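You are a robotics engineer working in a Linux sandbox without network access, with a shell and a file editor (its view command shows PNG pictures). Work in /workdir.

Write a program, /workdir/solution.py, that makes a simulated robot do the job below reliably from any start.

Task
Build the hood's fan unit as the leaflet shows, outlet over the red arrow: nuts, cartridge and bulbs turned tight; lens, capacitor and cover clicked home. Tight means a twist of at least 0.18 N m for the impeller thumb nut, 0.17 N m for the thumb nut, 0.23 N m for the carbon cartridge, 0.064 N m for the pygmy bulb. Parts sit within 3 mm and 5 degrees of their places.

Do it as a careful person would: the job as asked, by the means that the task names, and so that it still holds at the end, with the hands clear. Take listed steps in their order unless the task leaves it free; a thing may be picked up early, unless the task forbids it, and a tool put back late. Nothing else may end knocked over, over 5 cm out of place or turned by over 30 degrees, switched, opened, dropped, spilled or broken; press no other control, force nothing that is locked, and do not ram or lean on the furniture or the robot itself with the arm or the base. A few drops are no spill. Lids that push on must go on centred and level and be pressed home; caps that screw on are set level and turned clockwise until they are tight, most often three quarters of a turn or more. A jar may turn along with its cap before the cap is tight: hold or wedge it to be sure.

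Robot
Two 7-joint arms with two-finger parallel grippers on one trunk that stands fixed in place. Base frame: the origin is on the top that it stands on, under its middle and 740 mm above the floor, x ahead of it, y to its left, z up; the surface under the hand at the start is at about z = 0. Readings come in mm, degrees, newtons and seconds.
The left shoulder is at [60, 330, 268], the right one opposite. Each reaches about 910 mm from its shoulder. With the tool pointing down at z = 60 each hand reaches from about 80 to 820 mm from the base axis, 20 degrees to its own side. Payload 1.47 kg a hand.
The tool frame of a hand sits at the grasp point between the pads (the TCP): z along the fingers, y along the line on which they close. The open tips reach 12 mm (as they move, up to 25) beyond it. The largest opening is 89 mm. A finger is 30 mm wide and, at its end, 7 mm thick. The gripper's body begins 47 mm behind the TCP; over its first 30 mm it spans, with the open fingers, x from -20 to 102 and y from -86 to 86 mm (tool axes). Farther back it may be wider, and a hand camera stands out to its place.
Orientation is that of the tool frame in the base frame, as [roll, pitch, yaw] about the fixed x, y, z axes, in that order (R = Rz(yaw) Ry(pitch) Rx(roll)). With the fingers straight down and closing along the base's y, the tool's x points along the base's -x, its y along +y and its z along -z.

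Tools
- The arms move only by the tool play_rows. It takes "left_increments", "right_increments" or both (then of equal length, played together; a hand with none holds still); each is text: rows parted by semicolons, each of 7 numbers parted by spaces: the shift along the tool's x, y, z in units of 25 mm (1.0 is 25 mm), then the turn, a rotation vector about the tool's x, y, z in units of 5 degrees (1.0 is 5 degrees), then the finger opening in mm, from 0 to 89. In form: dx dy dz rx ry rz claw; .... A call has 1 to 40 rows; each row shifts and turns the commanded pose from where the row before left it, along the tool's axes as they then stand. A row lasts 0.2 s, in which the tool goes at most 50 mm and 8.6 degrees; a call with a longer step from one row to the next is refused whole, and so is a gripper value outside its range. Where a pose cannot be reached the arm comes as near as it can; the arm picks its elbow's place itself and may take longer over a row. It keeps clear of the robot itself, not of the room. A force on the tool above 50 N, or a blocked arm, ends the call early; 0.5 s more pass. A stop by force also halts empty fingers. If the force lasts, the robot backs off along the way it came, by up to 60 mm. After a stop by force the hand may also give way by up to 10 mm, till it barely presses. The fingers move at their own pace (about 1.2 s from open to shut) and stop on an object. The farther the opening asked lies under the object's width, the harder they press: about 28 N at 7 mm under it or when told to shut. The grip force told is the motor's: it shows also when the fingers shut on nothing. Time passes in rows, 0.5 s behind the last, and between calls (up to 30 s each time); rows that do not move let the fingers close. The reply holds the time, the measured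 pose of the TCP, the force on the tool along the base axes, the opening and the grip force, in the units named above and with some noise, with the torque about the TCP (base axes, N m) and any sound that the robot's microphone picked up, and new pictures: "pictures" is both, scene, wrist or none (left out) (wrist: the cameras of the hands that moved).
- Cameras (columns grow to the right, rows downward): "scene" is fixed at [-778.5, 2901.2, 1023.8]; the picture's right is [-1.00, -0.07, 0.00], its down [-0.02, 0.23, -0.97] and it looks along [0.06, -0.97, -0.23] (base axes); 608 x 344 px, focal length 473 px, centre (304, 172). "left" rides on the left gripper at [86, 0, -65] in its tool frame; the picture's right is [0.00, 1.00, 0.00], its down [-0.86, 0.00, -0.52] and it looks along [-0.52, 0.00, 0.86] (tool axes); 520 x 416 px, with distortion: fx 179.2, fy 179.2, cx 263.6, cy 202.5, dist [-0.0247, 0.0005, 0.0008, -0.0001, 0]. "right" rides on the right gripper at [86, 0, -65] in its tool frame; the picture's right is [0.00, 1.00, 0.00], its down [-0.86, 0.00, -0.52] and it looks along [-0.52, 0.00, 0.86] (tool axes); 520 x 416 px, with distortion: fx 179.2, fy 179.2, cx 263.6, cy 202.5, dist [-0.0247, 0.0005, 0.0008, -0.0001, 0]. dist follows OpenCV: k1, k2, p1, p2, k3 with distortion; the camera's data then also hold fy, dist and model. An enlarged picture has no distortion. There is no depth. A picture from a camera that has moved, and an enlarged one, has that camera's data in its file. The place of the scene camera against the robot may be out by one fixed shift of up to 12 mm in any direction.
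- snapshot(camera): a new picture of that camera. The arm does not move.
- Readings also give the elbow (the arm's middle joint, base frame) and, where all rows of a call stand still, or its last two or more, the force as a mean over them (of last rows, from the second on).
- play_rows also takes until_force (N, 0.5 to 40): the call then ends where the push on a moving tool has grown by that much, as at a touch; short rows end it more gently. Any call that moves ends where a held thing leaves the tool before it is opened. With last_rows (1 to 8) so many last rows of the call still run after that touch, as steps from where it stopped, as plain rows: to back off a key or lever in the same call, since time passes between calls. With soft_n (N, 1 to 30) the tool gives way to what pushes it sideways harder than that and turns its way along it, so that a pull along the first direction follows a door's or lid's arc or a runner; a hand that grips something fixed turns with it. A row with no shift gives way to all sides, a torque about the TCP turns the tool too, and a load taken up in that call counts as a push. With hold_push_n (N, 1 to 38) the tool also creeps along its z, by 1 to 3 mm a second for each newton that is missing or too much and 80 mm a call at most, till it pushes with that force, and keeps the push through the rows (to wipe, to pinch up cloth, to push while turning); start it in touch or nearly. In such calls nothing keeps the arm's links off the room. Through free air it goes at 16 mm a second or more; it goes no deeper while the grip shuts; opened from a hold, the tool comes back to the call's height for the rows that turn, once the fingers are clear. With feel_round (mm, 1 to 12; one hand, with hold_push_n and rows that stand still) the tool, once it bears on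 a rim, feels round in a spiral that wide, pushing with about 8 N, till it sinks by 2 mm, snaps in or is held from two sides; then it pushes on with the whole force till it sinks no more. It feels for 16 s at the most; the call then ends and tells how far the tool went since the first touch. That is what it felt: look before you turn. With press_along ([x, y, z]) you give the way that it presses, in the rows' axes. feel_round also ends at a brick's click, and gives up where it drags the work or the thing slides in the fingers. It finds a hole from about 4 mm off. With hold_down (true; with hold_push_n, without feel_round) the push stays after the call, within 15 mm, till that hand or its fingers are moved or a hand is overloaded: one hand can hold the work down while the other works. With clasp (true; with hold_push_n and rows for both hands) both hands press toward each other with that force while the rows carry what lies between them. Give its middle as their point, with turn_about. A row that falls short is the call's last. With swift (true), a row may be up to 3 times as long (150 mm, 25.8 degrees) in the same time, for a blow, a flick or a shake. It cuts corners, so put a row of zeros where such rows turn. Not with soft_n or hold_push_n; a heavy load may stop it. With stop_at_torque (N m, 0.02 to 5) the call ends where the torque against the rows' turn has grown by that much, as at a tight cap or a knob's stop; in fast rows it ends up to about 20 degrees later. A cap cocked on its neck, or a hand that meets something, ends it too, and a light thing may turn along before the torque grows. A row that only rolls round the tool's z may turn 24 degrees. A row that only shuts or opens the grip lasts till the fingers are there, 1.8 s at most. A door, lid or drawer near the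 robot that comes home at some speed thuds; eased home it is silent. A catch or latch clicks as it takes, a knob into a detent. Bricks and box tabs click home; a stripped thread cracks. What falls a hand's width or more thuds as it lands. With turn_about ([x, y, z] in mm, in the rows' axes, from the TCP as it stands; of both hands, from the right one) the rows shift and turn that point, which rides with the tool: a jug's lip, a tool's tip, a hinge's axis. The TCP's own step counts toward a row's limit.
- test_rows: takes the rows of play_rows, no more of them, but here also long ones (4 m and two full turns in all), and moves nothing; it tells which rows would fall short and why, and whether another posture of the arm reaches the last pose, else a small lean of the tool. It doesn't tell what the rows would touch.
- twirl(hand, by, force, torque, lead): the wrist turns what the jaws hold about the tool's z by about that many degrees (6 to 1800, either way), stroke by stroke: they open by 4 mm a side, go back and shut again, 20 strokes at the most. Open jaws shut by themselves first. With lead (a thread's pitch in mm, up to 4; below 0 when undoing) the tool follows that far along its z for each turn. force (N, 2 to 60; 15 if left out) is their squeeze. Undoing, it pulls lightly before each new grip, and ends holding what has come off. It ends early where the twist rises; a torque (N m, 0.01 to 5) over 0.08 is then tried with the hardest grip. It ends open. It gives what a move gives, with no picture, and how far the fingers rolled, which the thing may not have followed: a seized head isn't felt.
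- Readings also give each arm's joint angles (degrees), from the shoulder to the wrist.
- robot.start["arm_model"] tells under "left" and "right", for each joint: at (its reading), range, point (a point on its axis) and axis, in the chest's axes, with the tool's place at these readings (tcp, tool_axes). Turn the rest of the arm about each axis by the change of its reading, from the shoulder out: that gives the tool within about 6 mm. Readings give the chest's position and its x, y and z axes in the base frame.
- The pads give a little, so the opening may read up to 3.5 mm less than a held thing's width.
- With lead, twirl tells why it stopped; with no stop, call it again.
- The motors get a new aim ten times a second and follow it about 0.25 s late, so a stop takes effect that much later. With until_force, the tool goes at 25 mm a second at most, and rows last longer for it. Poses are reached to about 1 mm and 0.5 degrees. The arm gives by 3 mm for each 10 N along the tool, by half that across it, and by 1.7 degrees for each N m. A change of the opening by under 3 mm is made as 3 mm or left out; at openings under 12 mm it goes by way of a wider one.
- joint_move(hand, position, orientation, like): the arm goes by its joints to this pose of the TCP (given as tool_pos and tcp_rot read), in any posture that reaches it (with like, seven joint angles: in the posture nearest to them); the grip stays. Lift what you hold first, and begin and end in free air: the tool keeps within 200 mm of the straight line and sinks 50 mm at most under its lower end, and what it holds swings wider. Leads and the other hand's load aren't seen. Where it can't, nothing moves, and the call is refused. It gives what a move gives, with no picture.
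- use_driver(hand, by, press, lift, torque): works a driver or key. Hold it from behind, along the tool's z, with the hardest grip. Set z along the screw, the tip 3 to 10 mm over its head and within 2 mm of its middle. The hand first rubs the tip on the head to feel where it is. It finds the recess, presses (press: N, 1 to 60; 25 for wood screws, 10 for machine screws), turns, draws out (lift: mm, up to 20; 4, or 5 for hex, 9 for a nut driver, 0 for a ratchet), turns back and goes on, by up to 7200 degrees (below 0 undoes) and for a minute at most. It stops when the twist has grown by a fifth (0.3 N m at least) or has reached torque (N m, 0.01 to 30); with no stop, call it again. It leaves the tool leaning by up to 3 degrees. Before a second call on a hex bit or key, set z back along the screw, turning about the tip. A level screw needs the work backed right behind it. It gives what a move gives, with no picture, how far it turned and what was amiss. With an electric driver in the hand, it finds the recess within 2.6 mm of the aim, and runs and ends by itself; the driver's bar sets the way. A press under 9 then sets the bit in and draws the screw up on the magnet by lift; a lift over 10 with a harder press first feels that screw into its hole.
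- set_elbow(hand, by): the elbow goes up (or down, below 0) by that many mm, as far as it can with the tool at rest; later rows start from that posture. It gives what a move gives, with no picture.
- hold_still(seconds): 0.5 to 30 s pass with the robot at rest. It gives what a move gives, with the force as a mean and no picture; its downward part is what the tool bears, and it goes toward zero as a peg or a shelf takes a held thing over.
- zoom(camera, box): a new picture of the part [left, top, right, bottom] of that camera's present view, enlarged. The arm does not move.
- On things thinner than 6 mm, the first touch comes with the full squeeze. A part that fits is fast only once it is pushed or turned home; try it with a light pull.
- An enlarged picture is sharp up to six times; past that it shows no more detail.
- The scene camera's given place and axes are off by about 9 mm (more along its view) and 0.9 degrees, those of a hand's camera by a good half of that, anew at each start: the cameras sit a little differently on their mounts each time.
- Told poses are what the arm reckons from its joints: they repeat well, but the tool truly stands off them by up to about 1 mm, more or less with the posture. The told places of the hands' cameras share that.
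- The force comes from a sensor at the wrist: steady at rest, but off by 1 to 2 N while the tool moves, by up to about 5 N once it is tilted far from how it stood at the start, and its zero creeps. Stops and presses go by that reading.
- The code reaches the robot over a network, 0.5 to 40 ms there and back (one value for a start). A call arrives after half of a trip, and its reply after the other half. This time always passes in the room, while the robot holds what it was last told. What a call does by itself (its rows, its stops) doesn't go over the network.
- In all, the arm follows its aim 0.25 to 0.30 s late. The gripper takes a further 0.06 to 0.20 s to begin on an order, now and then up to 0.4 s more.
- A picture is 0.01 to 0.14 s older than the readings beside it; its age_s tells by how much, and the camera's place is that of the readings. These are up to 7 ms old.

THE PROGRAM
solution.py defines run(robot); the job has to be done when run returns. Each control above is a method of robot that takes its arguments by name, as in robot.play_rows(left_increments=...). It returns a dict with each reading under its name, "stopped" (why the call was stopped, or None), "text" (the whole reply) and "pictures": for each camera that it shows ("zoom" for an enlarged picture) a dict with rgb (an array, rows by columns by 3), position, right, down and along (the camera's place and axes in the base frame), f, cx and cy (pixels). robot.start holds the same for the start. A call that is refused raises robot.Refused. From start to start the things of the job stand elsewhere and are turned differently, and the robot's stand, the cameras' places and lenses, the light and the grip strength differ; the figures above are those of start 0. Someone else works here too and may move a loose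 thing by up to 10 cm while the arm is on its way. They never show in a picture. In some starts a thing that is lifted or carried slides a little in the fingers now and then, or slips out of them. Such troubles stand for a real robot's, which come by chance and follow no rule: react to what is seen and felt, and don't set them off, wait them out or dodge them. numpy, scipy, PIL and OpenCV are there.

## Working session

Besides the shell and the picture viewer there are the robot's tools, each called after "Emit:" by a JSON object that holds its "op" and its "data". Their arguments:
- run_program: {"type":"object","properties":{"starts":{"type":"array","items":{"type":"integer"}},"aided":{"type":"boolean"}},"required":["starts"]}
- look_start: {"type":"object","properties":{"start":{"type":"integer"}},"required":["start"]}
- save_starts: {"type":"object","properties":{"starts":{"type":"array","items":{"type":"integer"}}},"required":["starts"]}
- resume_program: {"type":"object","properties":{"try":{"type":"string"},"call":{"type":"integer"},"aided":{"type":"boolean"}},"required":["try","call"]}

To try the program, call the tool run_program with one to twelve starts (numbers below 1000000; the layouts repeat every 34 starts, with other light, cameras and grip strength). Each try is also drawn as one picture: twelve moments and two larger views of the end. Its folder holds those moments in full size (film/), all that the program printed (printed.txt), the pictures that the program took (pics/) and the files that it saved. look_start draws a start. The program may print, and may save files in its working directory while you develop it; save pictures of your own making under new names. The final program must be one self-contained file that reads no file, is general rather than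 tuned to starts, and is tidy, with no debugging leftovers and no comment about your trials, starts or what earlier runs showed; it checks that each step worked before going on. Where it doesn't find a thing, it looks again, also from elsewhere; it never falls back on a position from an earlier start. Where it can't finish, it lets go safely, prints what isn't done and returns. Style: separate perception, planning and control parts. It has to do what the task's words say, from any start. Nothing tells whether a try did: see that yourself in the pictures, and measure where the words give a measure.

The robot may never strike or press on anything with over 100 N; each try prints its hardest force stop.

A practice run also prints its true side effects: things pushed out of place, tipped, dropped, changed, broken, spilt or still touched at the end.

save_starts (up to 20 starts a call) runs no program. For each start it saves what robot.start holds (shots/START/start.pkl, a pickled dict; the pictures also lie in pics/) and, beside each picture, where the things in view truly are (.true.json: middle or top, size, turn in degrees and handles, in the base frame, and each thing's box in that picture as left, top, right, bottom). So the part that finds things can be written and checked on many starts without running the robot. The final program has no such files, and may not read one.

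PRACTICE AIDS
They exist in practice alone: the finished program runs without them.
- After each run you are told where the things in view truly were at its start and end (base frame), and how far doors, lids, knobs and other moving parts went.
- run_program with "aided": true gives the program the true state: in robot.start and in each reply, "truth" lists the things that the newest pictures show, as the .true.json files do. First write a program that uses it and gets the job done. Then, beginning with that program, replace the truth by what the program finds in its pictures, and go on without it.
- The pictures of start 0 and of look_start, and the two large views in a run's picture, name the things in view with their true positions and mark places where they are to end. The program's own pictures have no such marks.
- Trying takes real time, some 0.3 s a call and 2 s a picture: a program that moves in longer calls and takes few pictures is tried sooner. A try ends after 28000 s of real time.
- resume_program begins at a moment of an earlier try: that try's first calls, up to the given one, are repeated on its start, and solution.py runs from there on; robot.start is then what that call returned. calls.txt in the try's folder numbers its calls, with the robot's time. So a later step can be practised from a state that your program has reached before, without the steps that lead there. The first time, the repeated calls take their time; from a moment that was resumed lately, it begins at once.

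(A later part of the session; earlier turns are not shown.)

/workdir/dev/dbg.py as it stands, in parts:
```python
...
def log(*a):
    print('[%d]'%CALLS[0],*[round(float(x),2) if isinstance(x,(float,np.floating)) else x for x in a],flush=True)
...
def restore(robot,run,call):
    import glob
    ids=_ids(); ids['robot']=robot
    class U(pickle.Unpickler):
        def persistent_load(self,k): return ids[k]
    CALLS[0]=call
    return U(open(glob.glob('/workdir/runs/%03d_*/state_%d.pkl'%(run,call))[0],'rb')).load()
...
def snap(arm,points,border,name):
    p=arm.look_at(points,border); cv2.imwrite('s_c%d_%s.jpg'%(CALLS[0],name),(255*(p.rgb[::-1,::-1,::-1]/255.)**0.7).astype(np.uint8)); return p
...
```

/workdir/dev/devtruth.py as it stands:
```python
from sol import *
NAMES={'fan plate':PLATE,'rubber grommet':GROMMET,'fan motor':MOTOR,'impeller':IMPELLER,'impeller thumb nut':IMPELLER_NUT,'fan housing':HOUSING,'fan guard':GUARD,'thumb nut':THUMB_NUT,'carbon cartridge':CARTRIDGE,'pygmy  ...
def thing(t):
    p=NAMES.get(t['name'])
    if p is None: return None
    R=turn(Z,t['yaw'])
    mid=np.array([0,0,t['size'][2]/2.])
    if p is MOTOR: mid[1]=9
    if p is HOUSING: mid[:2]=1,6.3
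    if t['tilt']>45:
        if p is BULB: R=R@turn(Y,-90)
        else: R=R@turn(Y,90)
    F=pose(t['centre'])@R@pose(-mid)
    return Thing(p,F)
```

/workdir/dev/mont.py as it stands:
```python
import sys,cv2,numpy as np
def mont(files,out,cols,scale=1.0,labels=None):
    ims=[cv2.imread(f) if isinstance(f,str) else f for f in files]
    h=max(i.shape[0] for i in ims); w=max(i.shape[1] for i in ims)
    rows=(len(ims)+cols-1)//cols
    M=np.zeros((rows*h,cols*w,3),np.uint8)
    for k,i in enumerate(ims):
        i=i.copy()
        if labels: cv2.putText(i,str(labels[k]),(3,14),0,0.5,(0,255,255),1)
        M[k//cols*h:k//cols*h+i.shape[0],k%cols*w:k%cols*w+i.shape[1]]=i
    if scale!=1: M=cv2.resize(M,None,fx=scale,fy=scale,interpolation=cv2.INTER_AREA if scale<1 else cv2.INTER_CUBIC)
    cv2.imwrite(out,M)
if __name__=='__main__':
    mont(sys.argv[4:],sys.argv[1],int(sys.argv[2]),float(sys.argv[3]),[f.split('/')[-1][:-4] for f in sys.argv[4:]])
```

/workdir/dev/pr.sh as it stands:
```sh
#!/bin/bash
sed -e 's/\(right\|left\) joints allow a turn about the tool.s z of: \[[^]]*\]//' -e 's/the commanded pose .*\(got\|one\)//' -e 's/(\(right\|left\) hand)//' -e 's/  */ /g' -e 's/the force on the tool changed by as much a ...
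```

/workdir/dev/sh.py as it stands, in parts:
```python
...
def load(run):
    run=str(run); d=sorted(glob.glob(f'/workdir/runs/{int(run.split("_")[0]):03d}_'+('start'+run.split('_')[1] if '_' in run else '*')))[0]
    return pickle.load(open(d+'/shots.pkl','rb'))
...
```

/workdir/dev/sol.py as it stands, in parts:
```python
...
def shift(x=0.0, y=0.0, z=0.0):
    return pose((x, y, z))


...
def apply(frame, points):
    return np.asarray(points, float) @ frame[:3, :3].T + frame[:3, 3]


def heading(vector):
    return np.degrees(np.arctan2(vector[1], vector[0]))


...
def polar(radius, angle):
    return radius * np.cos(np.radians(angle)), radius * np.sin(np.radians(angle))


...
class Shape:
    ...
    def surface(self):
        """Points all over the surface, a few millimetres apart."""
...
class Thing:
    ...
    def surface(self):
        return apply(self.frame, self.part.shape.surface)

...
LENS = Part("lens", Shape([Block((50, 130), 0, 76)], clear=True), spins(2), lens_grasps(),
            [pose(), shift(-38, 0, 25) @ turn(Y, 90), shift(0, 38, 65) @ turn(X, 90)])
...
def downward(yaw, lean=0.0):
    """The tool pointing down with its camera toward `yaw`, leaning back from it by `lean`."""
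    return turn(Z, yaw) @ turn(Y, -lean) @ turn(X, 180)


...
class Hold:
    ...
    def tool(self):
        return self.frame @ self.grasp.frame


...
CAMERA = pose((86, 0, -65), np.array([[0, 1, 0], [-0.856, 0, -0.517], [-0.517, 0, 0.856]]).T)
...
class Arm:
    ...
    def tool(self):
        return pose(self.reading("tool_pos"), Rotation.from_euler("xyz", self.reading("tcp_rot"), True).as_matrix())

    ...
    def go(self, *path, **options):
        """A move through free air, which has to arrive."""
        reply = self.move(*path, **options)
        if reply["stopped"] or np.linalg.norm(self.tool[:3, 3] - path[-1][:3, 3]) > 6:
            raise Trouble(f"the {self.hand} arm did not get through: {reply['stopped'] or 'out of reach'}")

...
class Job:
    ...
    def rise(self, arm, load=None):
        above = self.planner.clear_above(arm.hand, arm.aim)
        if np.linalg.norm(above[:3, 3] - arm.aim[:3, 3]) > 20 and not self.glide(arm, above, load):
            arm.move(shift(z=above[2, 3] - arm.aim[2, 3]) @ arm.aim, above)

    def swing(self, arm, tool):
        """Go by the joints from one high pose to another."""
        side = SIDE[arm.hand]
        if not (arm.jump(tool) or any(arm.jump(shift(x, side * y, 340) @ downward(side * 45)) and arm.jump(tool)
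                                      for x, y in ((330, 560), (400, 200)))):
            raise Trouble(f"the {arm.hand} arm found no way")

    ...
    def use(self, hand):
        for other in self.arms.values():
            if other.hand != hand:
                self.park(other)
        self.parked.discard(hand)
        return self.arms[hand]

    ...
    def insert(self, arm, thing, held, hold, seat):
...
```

```bash
cd /workdir; dev/pr.sh 023_start16
```

```text
[555] == cover right 9 1.0 1.2 True t 930.8
[562] relook cover [0.72 0.54 0. ] [-0. 0. -0.41] 0.97 184
[564] down stopped in row 3 : FORCE; [ 0.79 0.38 20.96]
[565] gripped 44.5 0.0 [0.7 0.2 2.2]
[566] relook cover [-0.13 -0.25 0. ] [-0. 0. 0.34] 0.75 135
[567] lifted 44.5 [ 1.7 -0.3 0.1] [ 0.04 0.25 -0.01]
[569] posture [ 43.8 7. 25.7 135.4 -27.4 36.6 -88.4] [ 69.59 6.89 0. 135.9 -24.63 34.71 -90. ]
[570] in hand [-0.23 0.03 -1.65] [ 0.12 -0.24 -0.22] 0.12 134
[571] plate [ 1.57 0.87 -0.19] [-0. -0. 0.25] 0.9 1216
[573] aligned [ 0.19 -0.1 17.4 ] [-0.17 1.07 -0.13] [ 1.8 -0.3 0. ]
[574] pushed 4 None [-0.91 -0.4 -3.1 ] [ 1.7 -0.3 0. ] [0.04 0.24 0.02]
[575] in hand [ 0.03 -0.05 0.79] [-0.06 0.74 0.17] 0.52 92
[575] part above seat [-0.62 2.28 -4.04]
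[575] before t 961.0 [247.6 79.5 57.8] yaw 179.6 F [ 1.7 -0.3 0. ] T [0.04, 0.24, 0.02] w 44.5 0.0 j7 -83.4
[576] shut t 962.6 [247.7 79.5 57.9] yaw 179.6 F [ 1.7 -0.2 0.2] T [0.01, 0.26, 0.02] w 0.0 22.3 j7 -83.4
[577] click 6 -9.9 t 964.3 [247.3 80.1 51. ] yaw 179.6 F [ 1.5 -0.2 0.6] T [0.01, 0.29, 0.02] w 0.0 22.1 j7 -82.2 stopped in row 6 : FORCE; 
[578] click 10 -9.8 t 965.8 [247.5 80. 51.1] yaw 179.6 F [ 1.6 -0.5 0.7] T [0.0, 0.26, 0.02] w 0.0 22.9 j7 -82.2 stopped in row 3 : FORCE; 
[579] click 14 -9.9 t 967.0 [247.5 80.2 51. ] yaw 179.6 F [ 0.2 -4.7 9.9] T [-0.1, 0.34, 0.05] w 0.0 21.9 j7 -82.2 
[580] click 20 -10.0 t 968.1 [247.5 80.2 50.9] yaw 179.6 F [-1.6 -9. 20.2] T [-0.24, 0.44, 0.05] w 0.0 21.7 j7 -82.3 
[581] click 26 -10.0 t 969.3 [247.6 80.3 50.9] yaw 179.7 F [ -2.9 -13.8 30.2] T [-0.29, 0.58, 0.09] w 0.0 21.8 j7 -82.5 
[582] click 32 -10.1 t 970.5 [247.6 80.2 50.8] yaw 179.7 F [ -4.4 -18.8 40.7] T [-0.48, 0.7, 0.13] w 0.0 22.1 j7 -82.4 
[583] in hand [-0.08 -0.02 -0.43] [ 0.11 -0.91 -0.09] 0.12 96
[583] above seat [ 0.59 -0.1 0.56]
[586] relook cover [ 0.72 -1.07 0. ] [0. 0. 0.03] 0.12 148
[586] == capacitor right 9 9.4 1.0 False t 974.9
[592] relook capacitor [0.45 0.08 0. ] [-0. -0. 0.44] 0.83 145
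[595] down None [ 0.06 0.62 -0.49]
[596] gripped 25.0 27.8 [1.8 0.2 0. ]
[597] relook capacitor [-0.32 0.78 -0. ] [-0. -0. -0.06] 0.73 96
[598] lifted 25.0 [ 1.9 -0.1 -0.7] [0.01 0.29 0.01]
[600] posture [ 50.4 59.3 21.7 60.5 -20.6 63.6 -108.3] [ 61.92 56.74 0.75 61.94 -0.6 61.15 -117.5 ]
[601] in hand [-0.82 -0.02 1.02] [ 0.02 -1.98 0.27] 0.56 95
[603] set down stopped in row 5 : FORCE; -0.75 [ 1.7 -0.2 0.7]
[605] == capacitor left 6 1.0 1.2 True t 1014.0
[612] relook capacitor [-3.22 -6.13 -0. ] [-0. -0. 0.08] 0.83 145
[614] down None [ 0.43 0.5 -0.59]
[615] gripped 24.6 22.9 [ 1.4 -1.4 0.6]
[616] relook capacitor [-1.56 0.33 0. ] [-0. 0. -0.69] 0.74 61
[617] lifted 24.6 [ 1.3 -1.2 -0.2] [ 0.16 0.15 -0.1 ]
[619] posture [ 82.7 33.8 4.5 106.6 -42.3 89.9 153.4] [ 93.24 34.02 -7.57 107.01 -37.49 86.63 150. ]
[620] in hand [ 0.43 -0.07 -0.07] [ 0.09 -0.99 -0.1 ] 0.97 61
[621] plate [-2.08 -1.25 -0.3 ] [ 0. 0. -0.11] 0.76 1839
[622] aligned [ 0.36 0.31 18.08] [-0.11 0.01 0.06] [-0.4 5.6 -0.9]
[623] pushed 4 None [ 0.46 0.01 -1.62] [-0.3 5.8 1.3] [-0.26 -0.06 -0.49]
[624] in hand [ 0.05 -0.03 0.34] [ 0.02 -0.1 -0.08] 0.95 39
[624] part above seat [-0.59 0.28 -1.77]
[624] before t 1045.6 [239.9 -53.8 57.7] yaw 46.1 F [-0.3 5.8 1.3] T [-0.26, -0.06, -0.49] w 24.6 22.7 j7 155.5
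[625] shut t 1046.7 [239.8 -53.7 57.7] yaw 46.1 F [-0.2 5.6 1.7] T [-0.27, -0.09, -0.52] w 24.6 22.8 j7 155.5
[626] click 6 -1.7 t 1047.8 [239.7 -53.8 57.6] yaw 46.1 F [-0.4 5.8 1.8] T [-0.27, -0.08, -0.53] w 24.6 22.8 j7 155.5 stopped in row 3 : FORCE; 
[627] click 10 -3.1 t 1049.3 [240.5 -53.5 56.2] yaw 45.8 F [ 1.4 6.5 -2. ] T [-0.35, 0.1, -0.53] w 24.6 23.3 j7 155.3 heard: snap stopped in row 5 : FORCE; 
[628] click 14 -3.2 t 1050.8 [240.4 -53.5 56.1] yaw 45.6 F [0.2 6.2 0.1] T [-0.33, -0.05, -0.52] w 24.6 22.7 j7 155.4 stopped in row 5 : FORCE; 
[629] click 20 -3.4 t 1052.4 [240.5 -53.6 55.9] yaw 45.9 F [0.1 5.9 0.3] T [-0.28, -0.22, -0.54] w 24.6 22.5 j7 155.4 stopped in row 6 : FORCE; 
[630] click 26 -3.5 t 1054.3 [240.5 -53.6 55.8] yaw 45.7 F [-0.4 5.4 -0.1] T [-0.21, -0.26, -0.54] w 24.6 22.4 j7 155.3 stopped in row 6 : FORCE; 
[631] click 32 -3.7 t 1056.1 [240.6 -53.5 55.6] yaw 46.3 F [-3.6 14.5 27.7] T [0.21, -0.26, -0.44] w 24.6 22.8 j7 155.5 
[632] in hand [-0.02 -0.02 -0.01] [ 0.03 -0.3 -0.01] 0.96 52
[632] above seat [-0.19 -0.15 -0.1 ]
[635] relook capacitor [-0.04 -0.08 0. ] [ 0. -0. -0.] 1.0 51
[635] == lens left 20 1.0 1.1 False t 1059.3
[641] relook lens [-1.59 -0.08 -0. ] [-0. 0. -0.6] 0.69 610
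[643] down None [-0.05 -0.17 0.51]
[644] gripped 76.4 24.0 [-0.1 0.8 0. ]
[645] relook lens [-0.83 -0.92 0. ] [-0. 0. 0.5] 0.57 616
[646] lifted 76.4 [-0.9 0.4 -1.9] [-0.12 -0.14 0.05]
[648] posture [ 31.5 12.4 -44.2 125.2 29.4 88.8 17. ] [ -6.67 8.84 -4.4 125.96 24.24 85.34 22.5 ]
[649] in hand [-0.04 -0.43 0.18] [ 0.53 -0.41 -0.2 ] 0.54 616
[651] set down stopped in row 5 : FORCE; 0.88 [ 0.8 -1.5 0.2]
[653] == lens left 10 3.0 3.0 True t 1102.0
[659] relook lens [-1.04 -0.18 0. ] [-0. -0. 0.75] 0.67 448
[661] down None [ 0.11 -0.51 0.04]
[662] gripped 49.9 23.5 [2.3 1.6 1.5]
[663] relook lens [-0.59 0.77 -0. ] [ 0. -0. -1.88] 0.55 601
[664] lifted 49.9 [1.8 1.7 0.2] [-0.22 0.02 0.31]
[665] no glide False
[672] posture [ 37.3 47.9 10.4 59.6 12.3 95.5 -134.9] [ 41.71 47.57 2.31 59.36 17.31 96.34 -137.5 ]
[673] in hand [0.41 0.04 1.14] [-0.09 2.74 -0.22] 0.61 621
[674] plate [0.29 1.07 0.1 ] [-0. -0. -0.16] 0.75 3139
[675] aligned [ 0.31 -0.24 70.14] [-0.22 0.04 -0.05] [ 1.2 -0.9 0.2]
[676] pushed 4 stopped in row 5 : FORCE; [-0.19 -1.04 65.84] [ 0.7 -1.9 1. ] [ 0.14 0.26 -0.05]
[677] pushed 8 stopped in row 6 : FORCE; [ 1.21 -0.14 61.04] [ 1. -0.8 -0.6] [ 0.13 0.06 -0.07]
[678] in hand [-0.36 -0.38 -1.43] [-0.41 2.31 -0.35] 0.57 597
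[678] part above seat [ 0.63 -0.72 64.62]
[678] before t 1128.6 [ 428.9 -122.7 142. ] yaw -179.3 F [ 1. -0.8 -0.6] T [0.13, 0.06, -0.07] w 49.9 23.0 j7 -135.8
[679] shut t 1129.7 [ 427.9 -123.1 142. ] yaw -179.3 F [ 1.1 -1.1 -0.7] T [0.15, 0.1, -0.07] w 49.9 23.2 j7 -135.7
[680] click 6 59.9 t 1131.1 [ 428.1 -123. 140.9] yaw -179.3 F [ 1. -0.9 -0.3] T [0.12, 0.08, -0.06] w 49.9 22.8 j7 -135.7 stopped in row 4 : FORCE; 
[681] click 10 45.3 t 1134.0 [ 431.2 -122.5 126.3] yaw -179.2 F [ 1.4 -1. -0.3] T [0.14, 0.11, -0.07] w 49.9 22.8 j7 -136.1 stopped in row 12 : FORCE; 
[682] click 14 23.6 t 1138.0 [ 434.7 -122. 104.6] yaw -179.3 F [ 2. -0.8 0.3] T [0.15, 0.13, -0.08] w 49.9 22.5 j7 -137.0 stopped in row 17 : FORCE; 
[683] click 20 21.3 t 1140.6 [ 439.3 -123.6 102.3] yaw -179.6 F [ 1.6 -0.8 0.3] T [0.16, 0.11, -0.11] w 49.9 22.7 j7 -137.3 stopped in row 10 : FORCE; 
[684] click 26 16.7 t 1143.8 [ 446.5 -125.2 97.7] yaw -179.7 F [ 2.1 -0.7 0.4] T [0.16, 0.07, -0.09] w 49.9 23.4 j7 -137.5 stopped in row 14 : FORCE; 
[685] click 32 2.7 t 1147.6 [ 457.6 -126.7 83.7] yaw -179.7 F [12.1 -0.4 20.7] T [0.33, 0.44, -0.19] w 49.9 23.8 j7 -138.1 
[686] in hand [ 0.32 -0.33 0.52] [1.23 1.42 0.73] 0.31 474
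[686] above seat [-2.24 -1.92 1.71]
[689] relook lens [ 0.19 -0.66 -0. ] [ 0. -0. 0.74] 0.2 483
```

```bash
cd /workdir && python dev/mont.py v/a.png 3 0.8 runs/023_start16/f*_c{641,645,649,659,663,673,678,686,689}_lens.jpg
```

```text
(no output)
```

View /workdir/v/a.png

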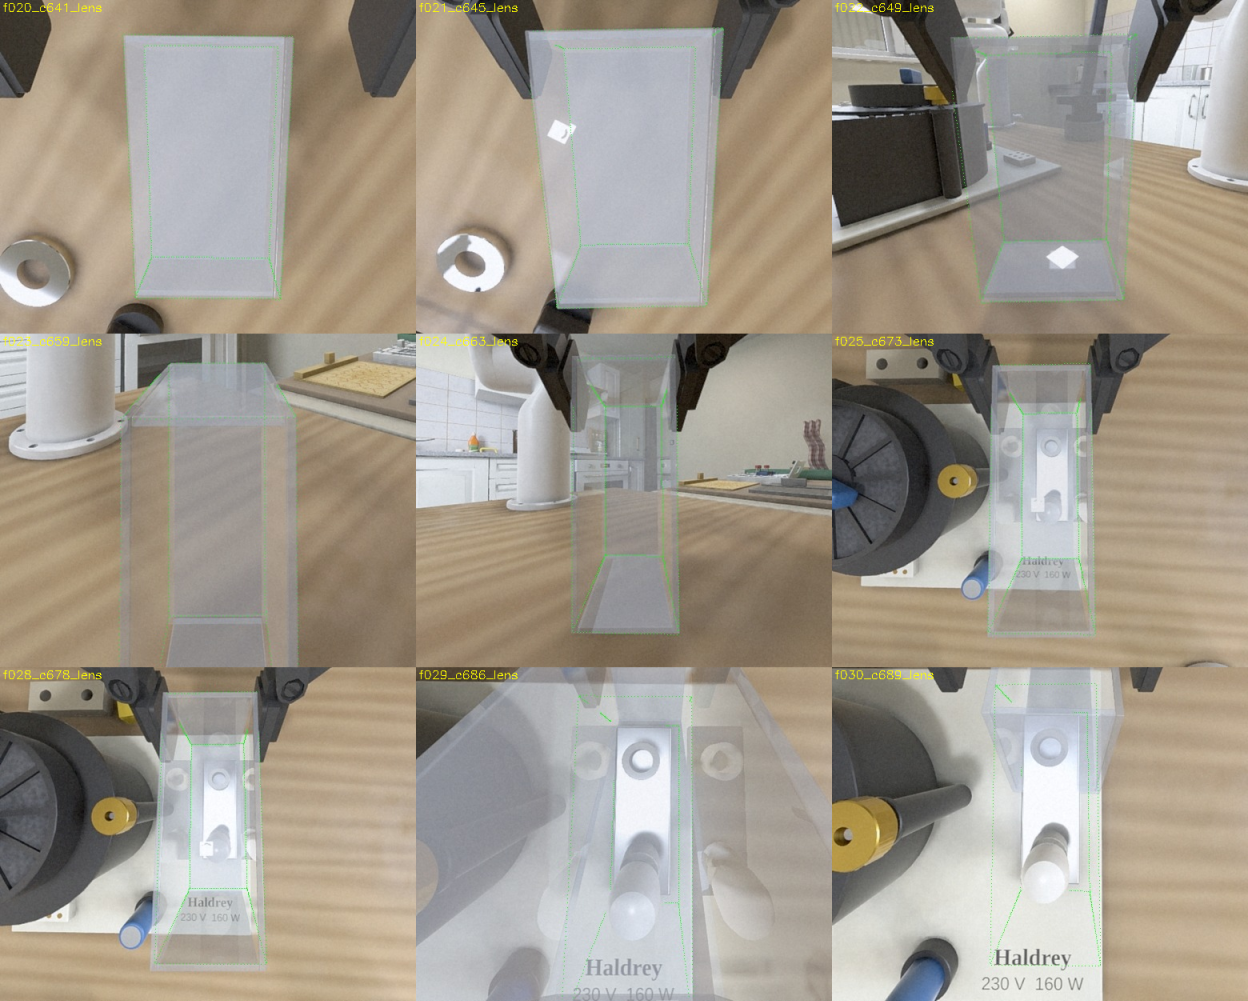

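```bash
cd /workdir && cat > solution.py <<'E'
import sys,time; sys.path.insert(0,'/workdir/dev')
from dbg import *
def run(robot):
    job,=restore(robot,23,635); job.link.readings=robot.start
    th=[t for t in job.loose if t.part is LENS][0]
    arm=job.use('right'); out=[]
    a=heading(th.frame[:2,2]); log('model closed side toward',a)
    job.rise(arm)
    for off,el in((0,45),(180,45),(0,75),(180,75),(90,60),(0,90)):
        yaw=a+off; tool=downward(yaw,max(el-59,-15))
        eye=th.middle+230*np.r_[np.cos(np.radians(el))*np.array(polar(1,yaw)),np.sin(np.radians(el))]
        tool[:3,3]=eye-apply(tool,CAMERA[:3,3])
        job.swing(arm,shift(z=100)@tool); arm.go(tool)
        p=snap(arm,th.surface(),10,'o%d_%d'%(off,el)); out.append((p.rgb,p.camera,p.focal,p.centre)); arm.go(shift(z=100)@tool)
    pickle.dump((out,th.frame),open('lens.pkl','wb'))
E
```

```text
(no output)
```

Emit:
{"op": "resume_program", "data": {"try": "023_start16", "call": 635}}

```text
start 16: the program ran to its end; ended at 1105 s after 27 calls; force stops 0; side effects: none; picture: runs/024_start16/film.png
truly, at the start (base frame, mm): fan plate middle [344.0, -10.0, 60.0], turned -90.0 degrees; rubber grommet middle [336.0, 261.0, 5.0], turned -156.0 degrees; rubber grommet middle [274.0, 233.0, 5.0], turned -170.0 degrees; fan motor middle [119.0, 104.0, 30.0], turned 158.0 degrees; impeller middle [235.0, 472.0, 18.0], turned -174.0 degrees; fan housing middle [484.0, 450.0, 45.0], turned 74.0 degrees; fan guard middle [249.0, -288.0, 11.0], turned -20.0 degrees; impeller thumb nut middle [172.0, 217.0, 14.0], turned 71.0 degrees; thumb nut middle [309.0, -429.0, 9.0], turned -105.0 degrees; thumb nut middle [181.0, -14.0, 9.0], turned 68.0 degrees; carbon cartridge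 middle [484.0, -255.0, 20.0], turned -90.0 degrees; pygmy bulb middle [453.0, 209.0, 13.0], turned -164.0 degrees; pygmy bulb middle [645.0, 225.0, 13.0], turned -135.0 degrees; lamp lens middle [488.0, -450.0, 25.0], turned -149.0 degrees; capacitor middle [503.0, -153.0, 12.0], turned 151.0 degrees; terminal cover middle [511.0, -17.0, 11.0], turned -81.0 degrees
truly, at the end (base frame, mm): fan plate middle [344.0, -10.0, 60.0], turned -90.0 degrees; fan housing middle [378.0, 35.0, 57.0], turned -90.0 degrees; fan guard middle [372.0, 35.0, 113.0], turned -90.0 degrees; thumb nut middle [372.0, -54.0, 115.0], turned 36.0 degrees; carbon cartridge middle [372.0, 35.0, 128.0], turned -115.0 degrees; pygmy bulb middle [337.0, -122.0, 51.0], turned 16.0 degrees; lamp lens middle [488.0, -450.0, 25.0], turned -149.0 degrees; capacitor middle [254.0, -40.0, 38.0], turned -141.0 degrees; terminal cover middle [511.0, -17.0, 11.0], turned -81.0 degrees; stove knob middle [504.0, -575.0, 14.0], turned -90.0 degrees; knob bezel middle [429.0, -570.0, 4.0], turned -90.0 degrees; large flame cap middle [344.0, -565.0, 5.0], turned -90.0 degrees; pan stand middle [434.0, -700.0, 25.0], turned -90.0 degrees; large burner crown middle [254.0, -590.0, 11.0], turned -90.0 degrees; leaflet middle [679.0, -49.0, 133.0], turned -93.0 degrees
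[638] model closed side toward -149.0
```

```bash
cd /workdir && python dev/mont.py v/a.png 3 0.9 runs/024_start16/s_*.jpg
```

```text
(no output)
```

View /workdir/v/a.png

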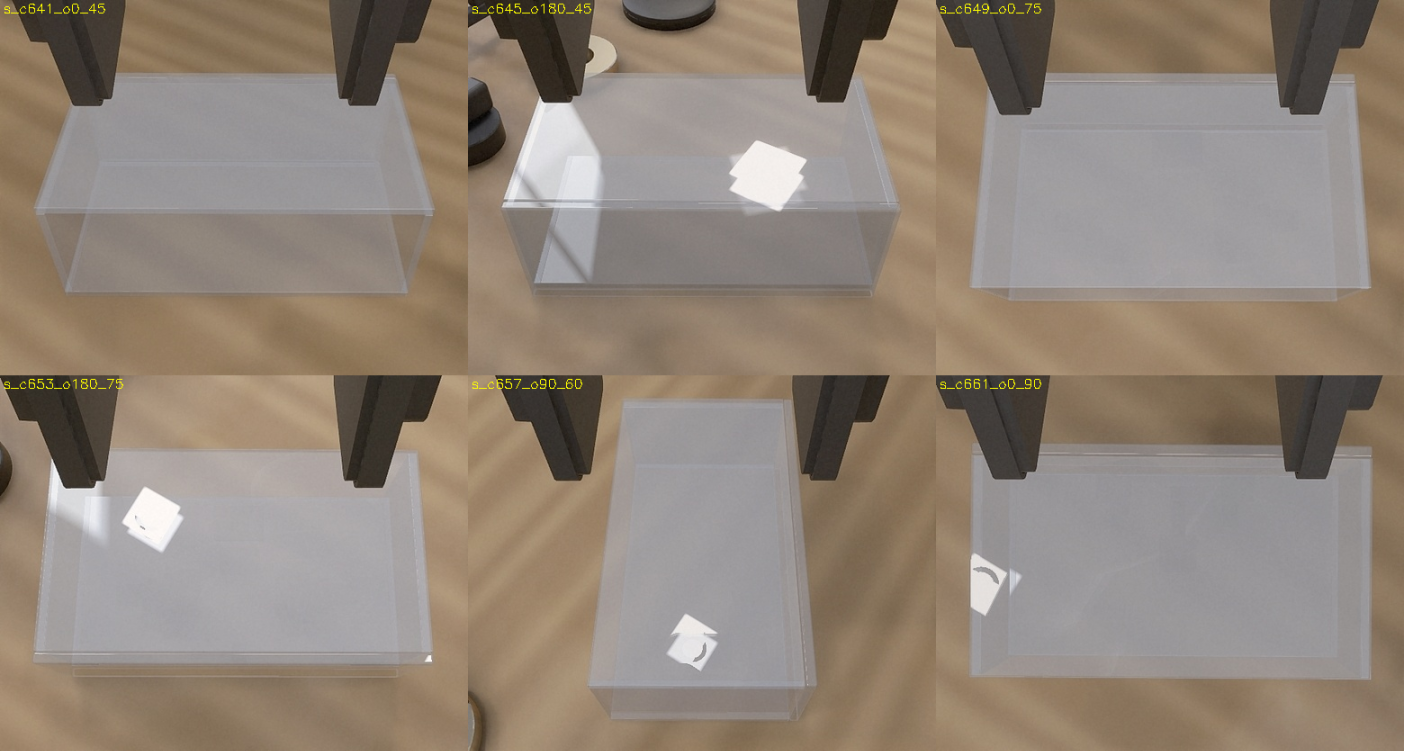

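```bash
cd /workdir/dev && cat mont.py; python - <<'E'
import pickle,cv2,numpy as np
from mont import mont
shots,T,start=pickle.load(open('../runs/009_start16/survey.pkl','rb'))
print([(s['tag'],s['f'],s['cx'],s['cy']) for s in shots[:2]])
mont([shots[i]['rgb'][...,::-1].copy() for i in (2,3,4,5,10,11,12,13)],'../v/a.png',4)
im=cv2.imread('../v/a.png'); cv2.imwrite('../v/a.png',cv2.resize(im,None,fx=.8,fy=.8,interpolation=cv2.INTER_AREA))
E
```

```text
import sys,cv2,numpy as np
def mont(files,out,cols,scale=1.0,labels=None):
    ims=[cv2.imread(f) if isinstance(f,str) else f for f in files]
    h=max(i.shape[0] for i in ims); w=max(i.shape[1] for i in ims)
    rows=(len(ims)+cols-1)//cols
    M=np.zeros((rows*h,cols*w,3),np.uint8)
    for k,i in enumerate(ims):
        i=i.copy()
        if labels: cv2.putText(i,str(labels[k]),(3,14),0,0.5,(0,255,255),1)
        M[k//cols*h:k//cols*h+i.shape[0],k%cols*w:k%cols*w+i.shape[1]]=i
    if scale!=1: M=cv2.resize(M,None,fx=scale,fy=scale,interpolation=cv2.INTER_AREA if scale<1 else cv2.INTER_CUBIC)
    cv2.imwrite(out,M)
if __name__=='__main__':
    mont(sys.argv[4:],sys.argv[1],int(sys.argv[2]),float(sys.argv[3]),[f.split('/')[-1][:-4] for f in sys.argv[4:]])
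[('right-640', 293.9, 266.2, 353.2), ('right-640', 162.0, 263.8, 203.8)]
```

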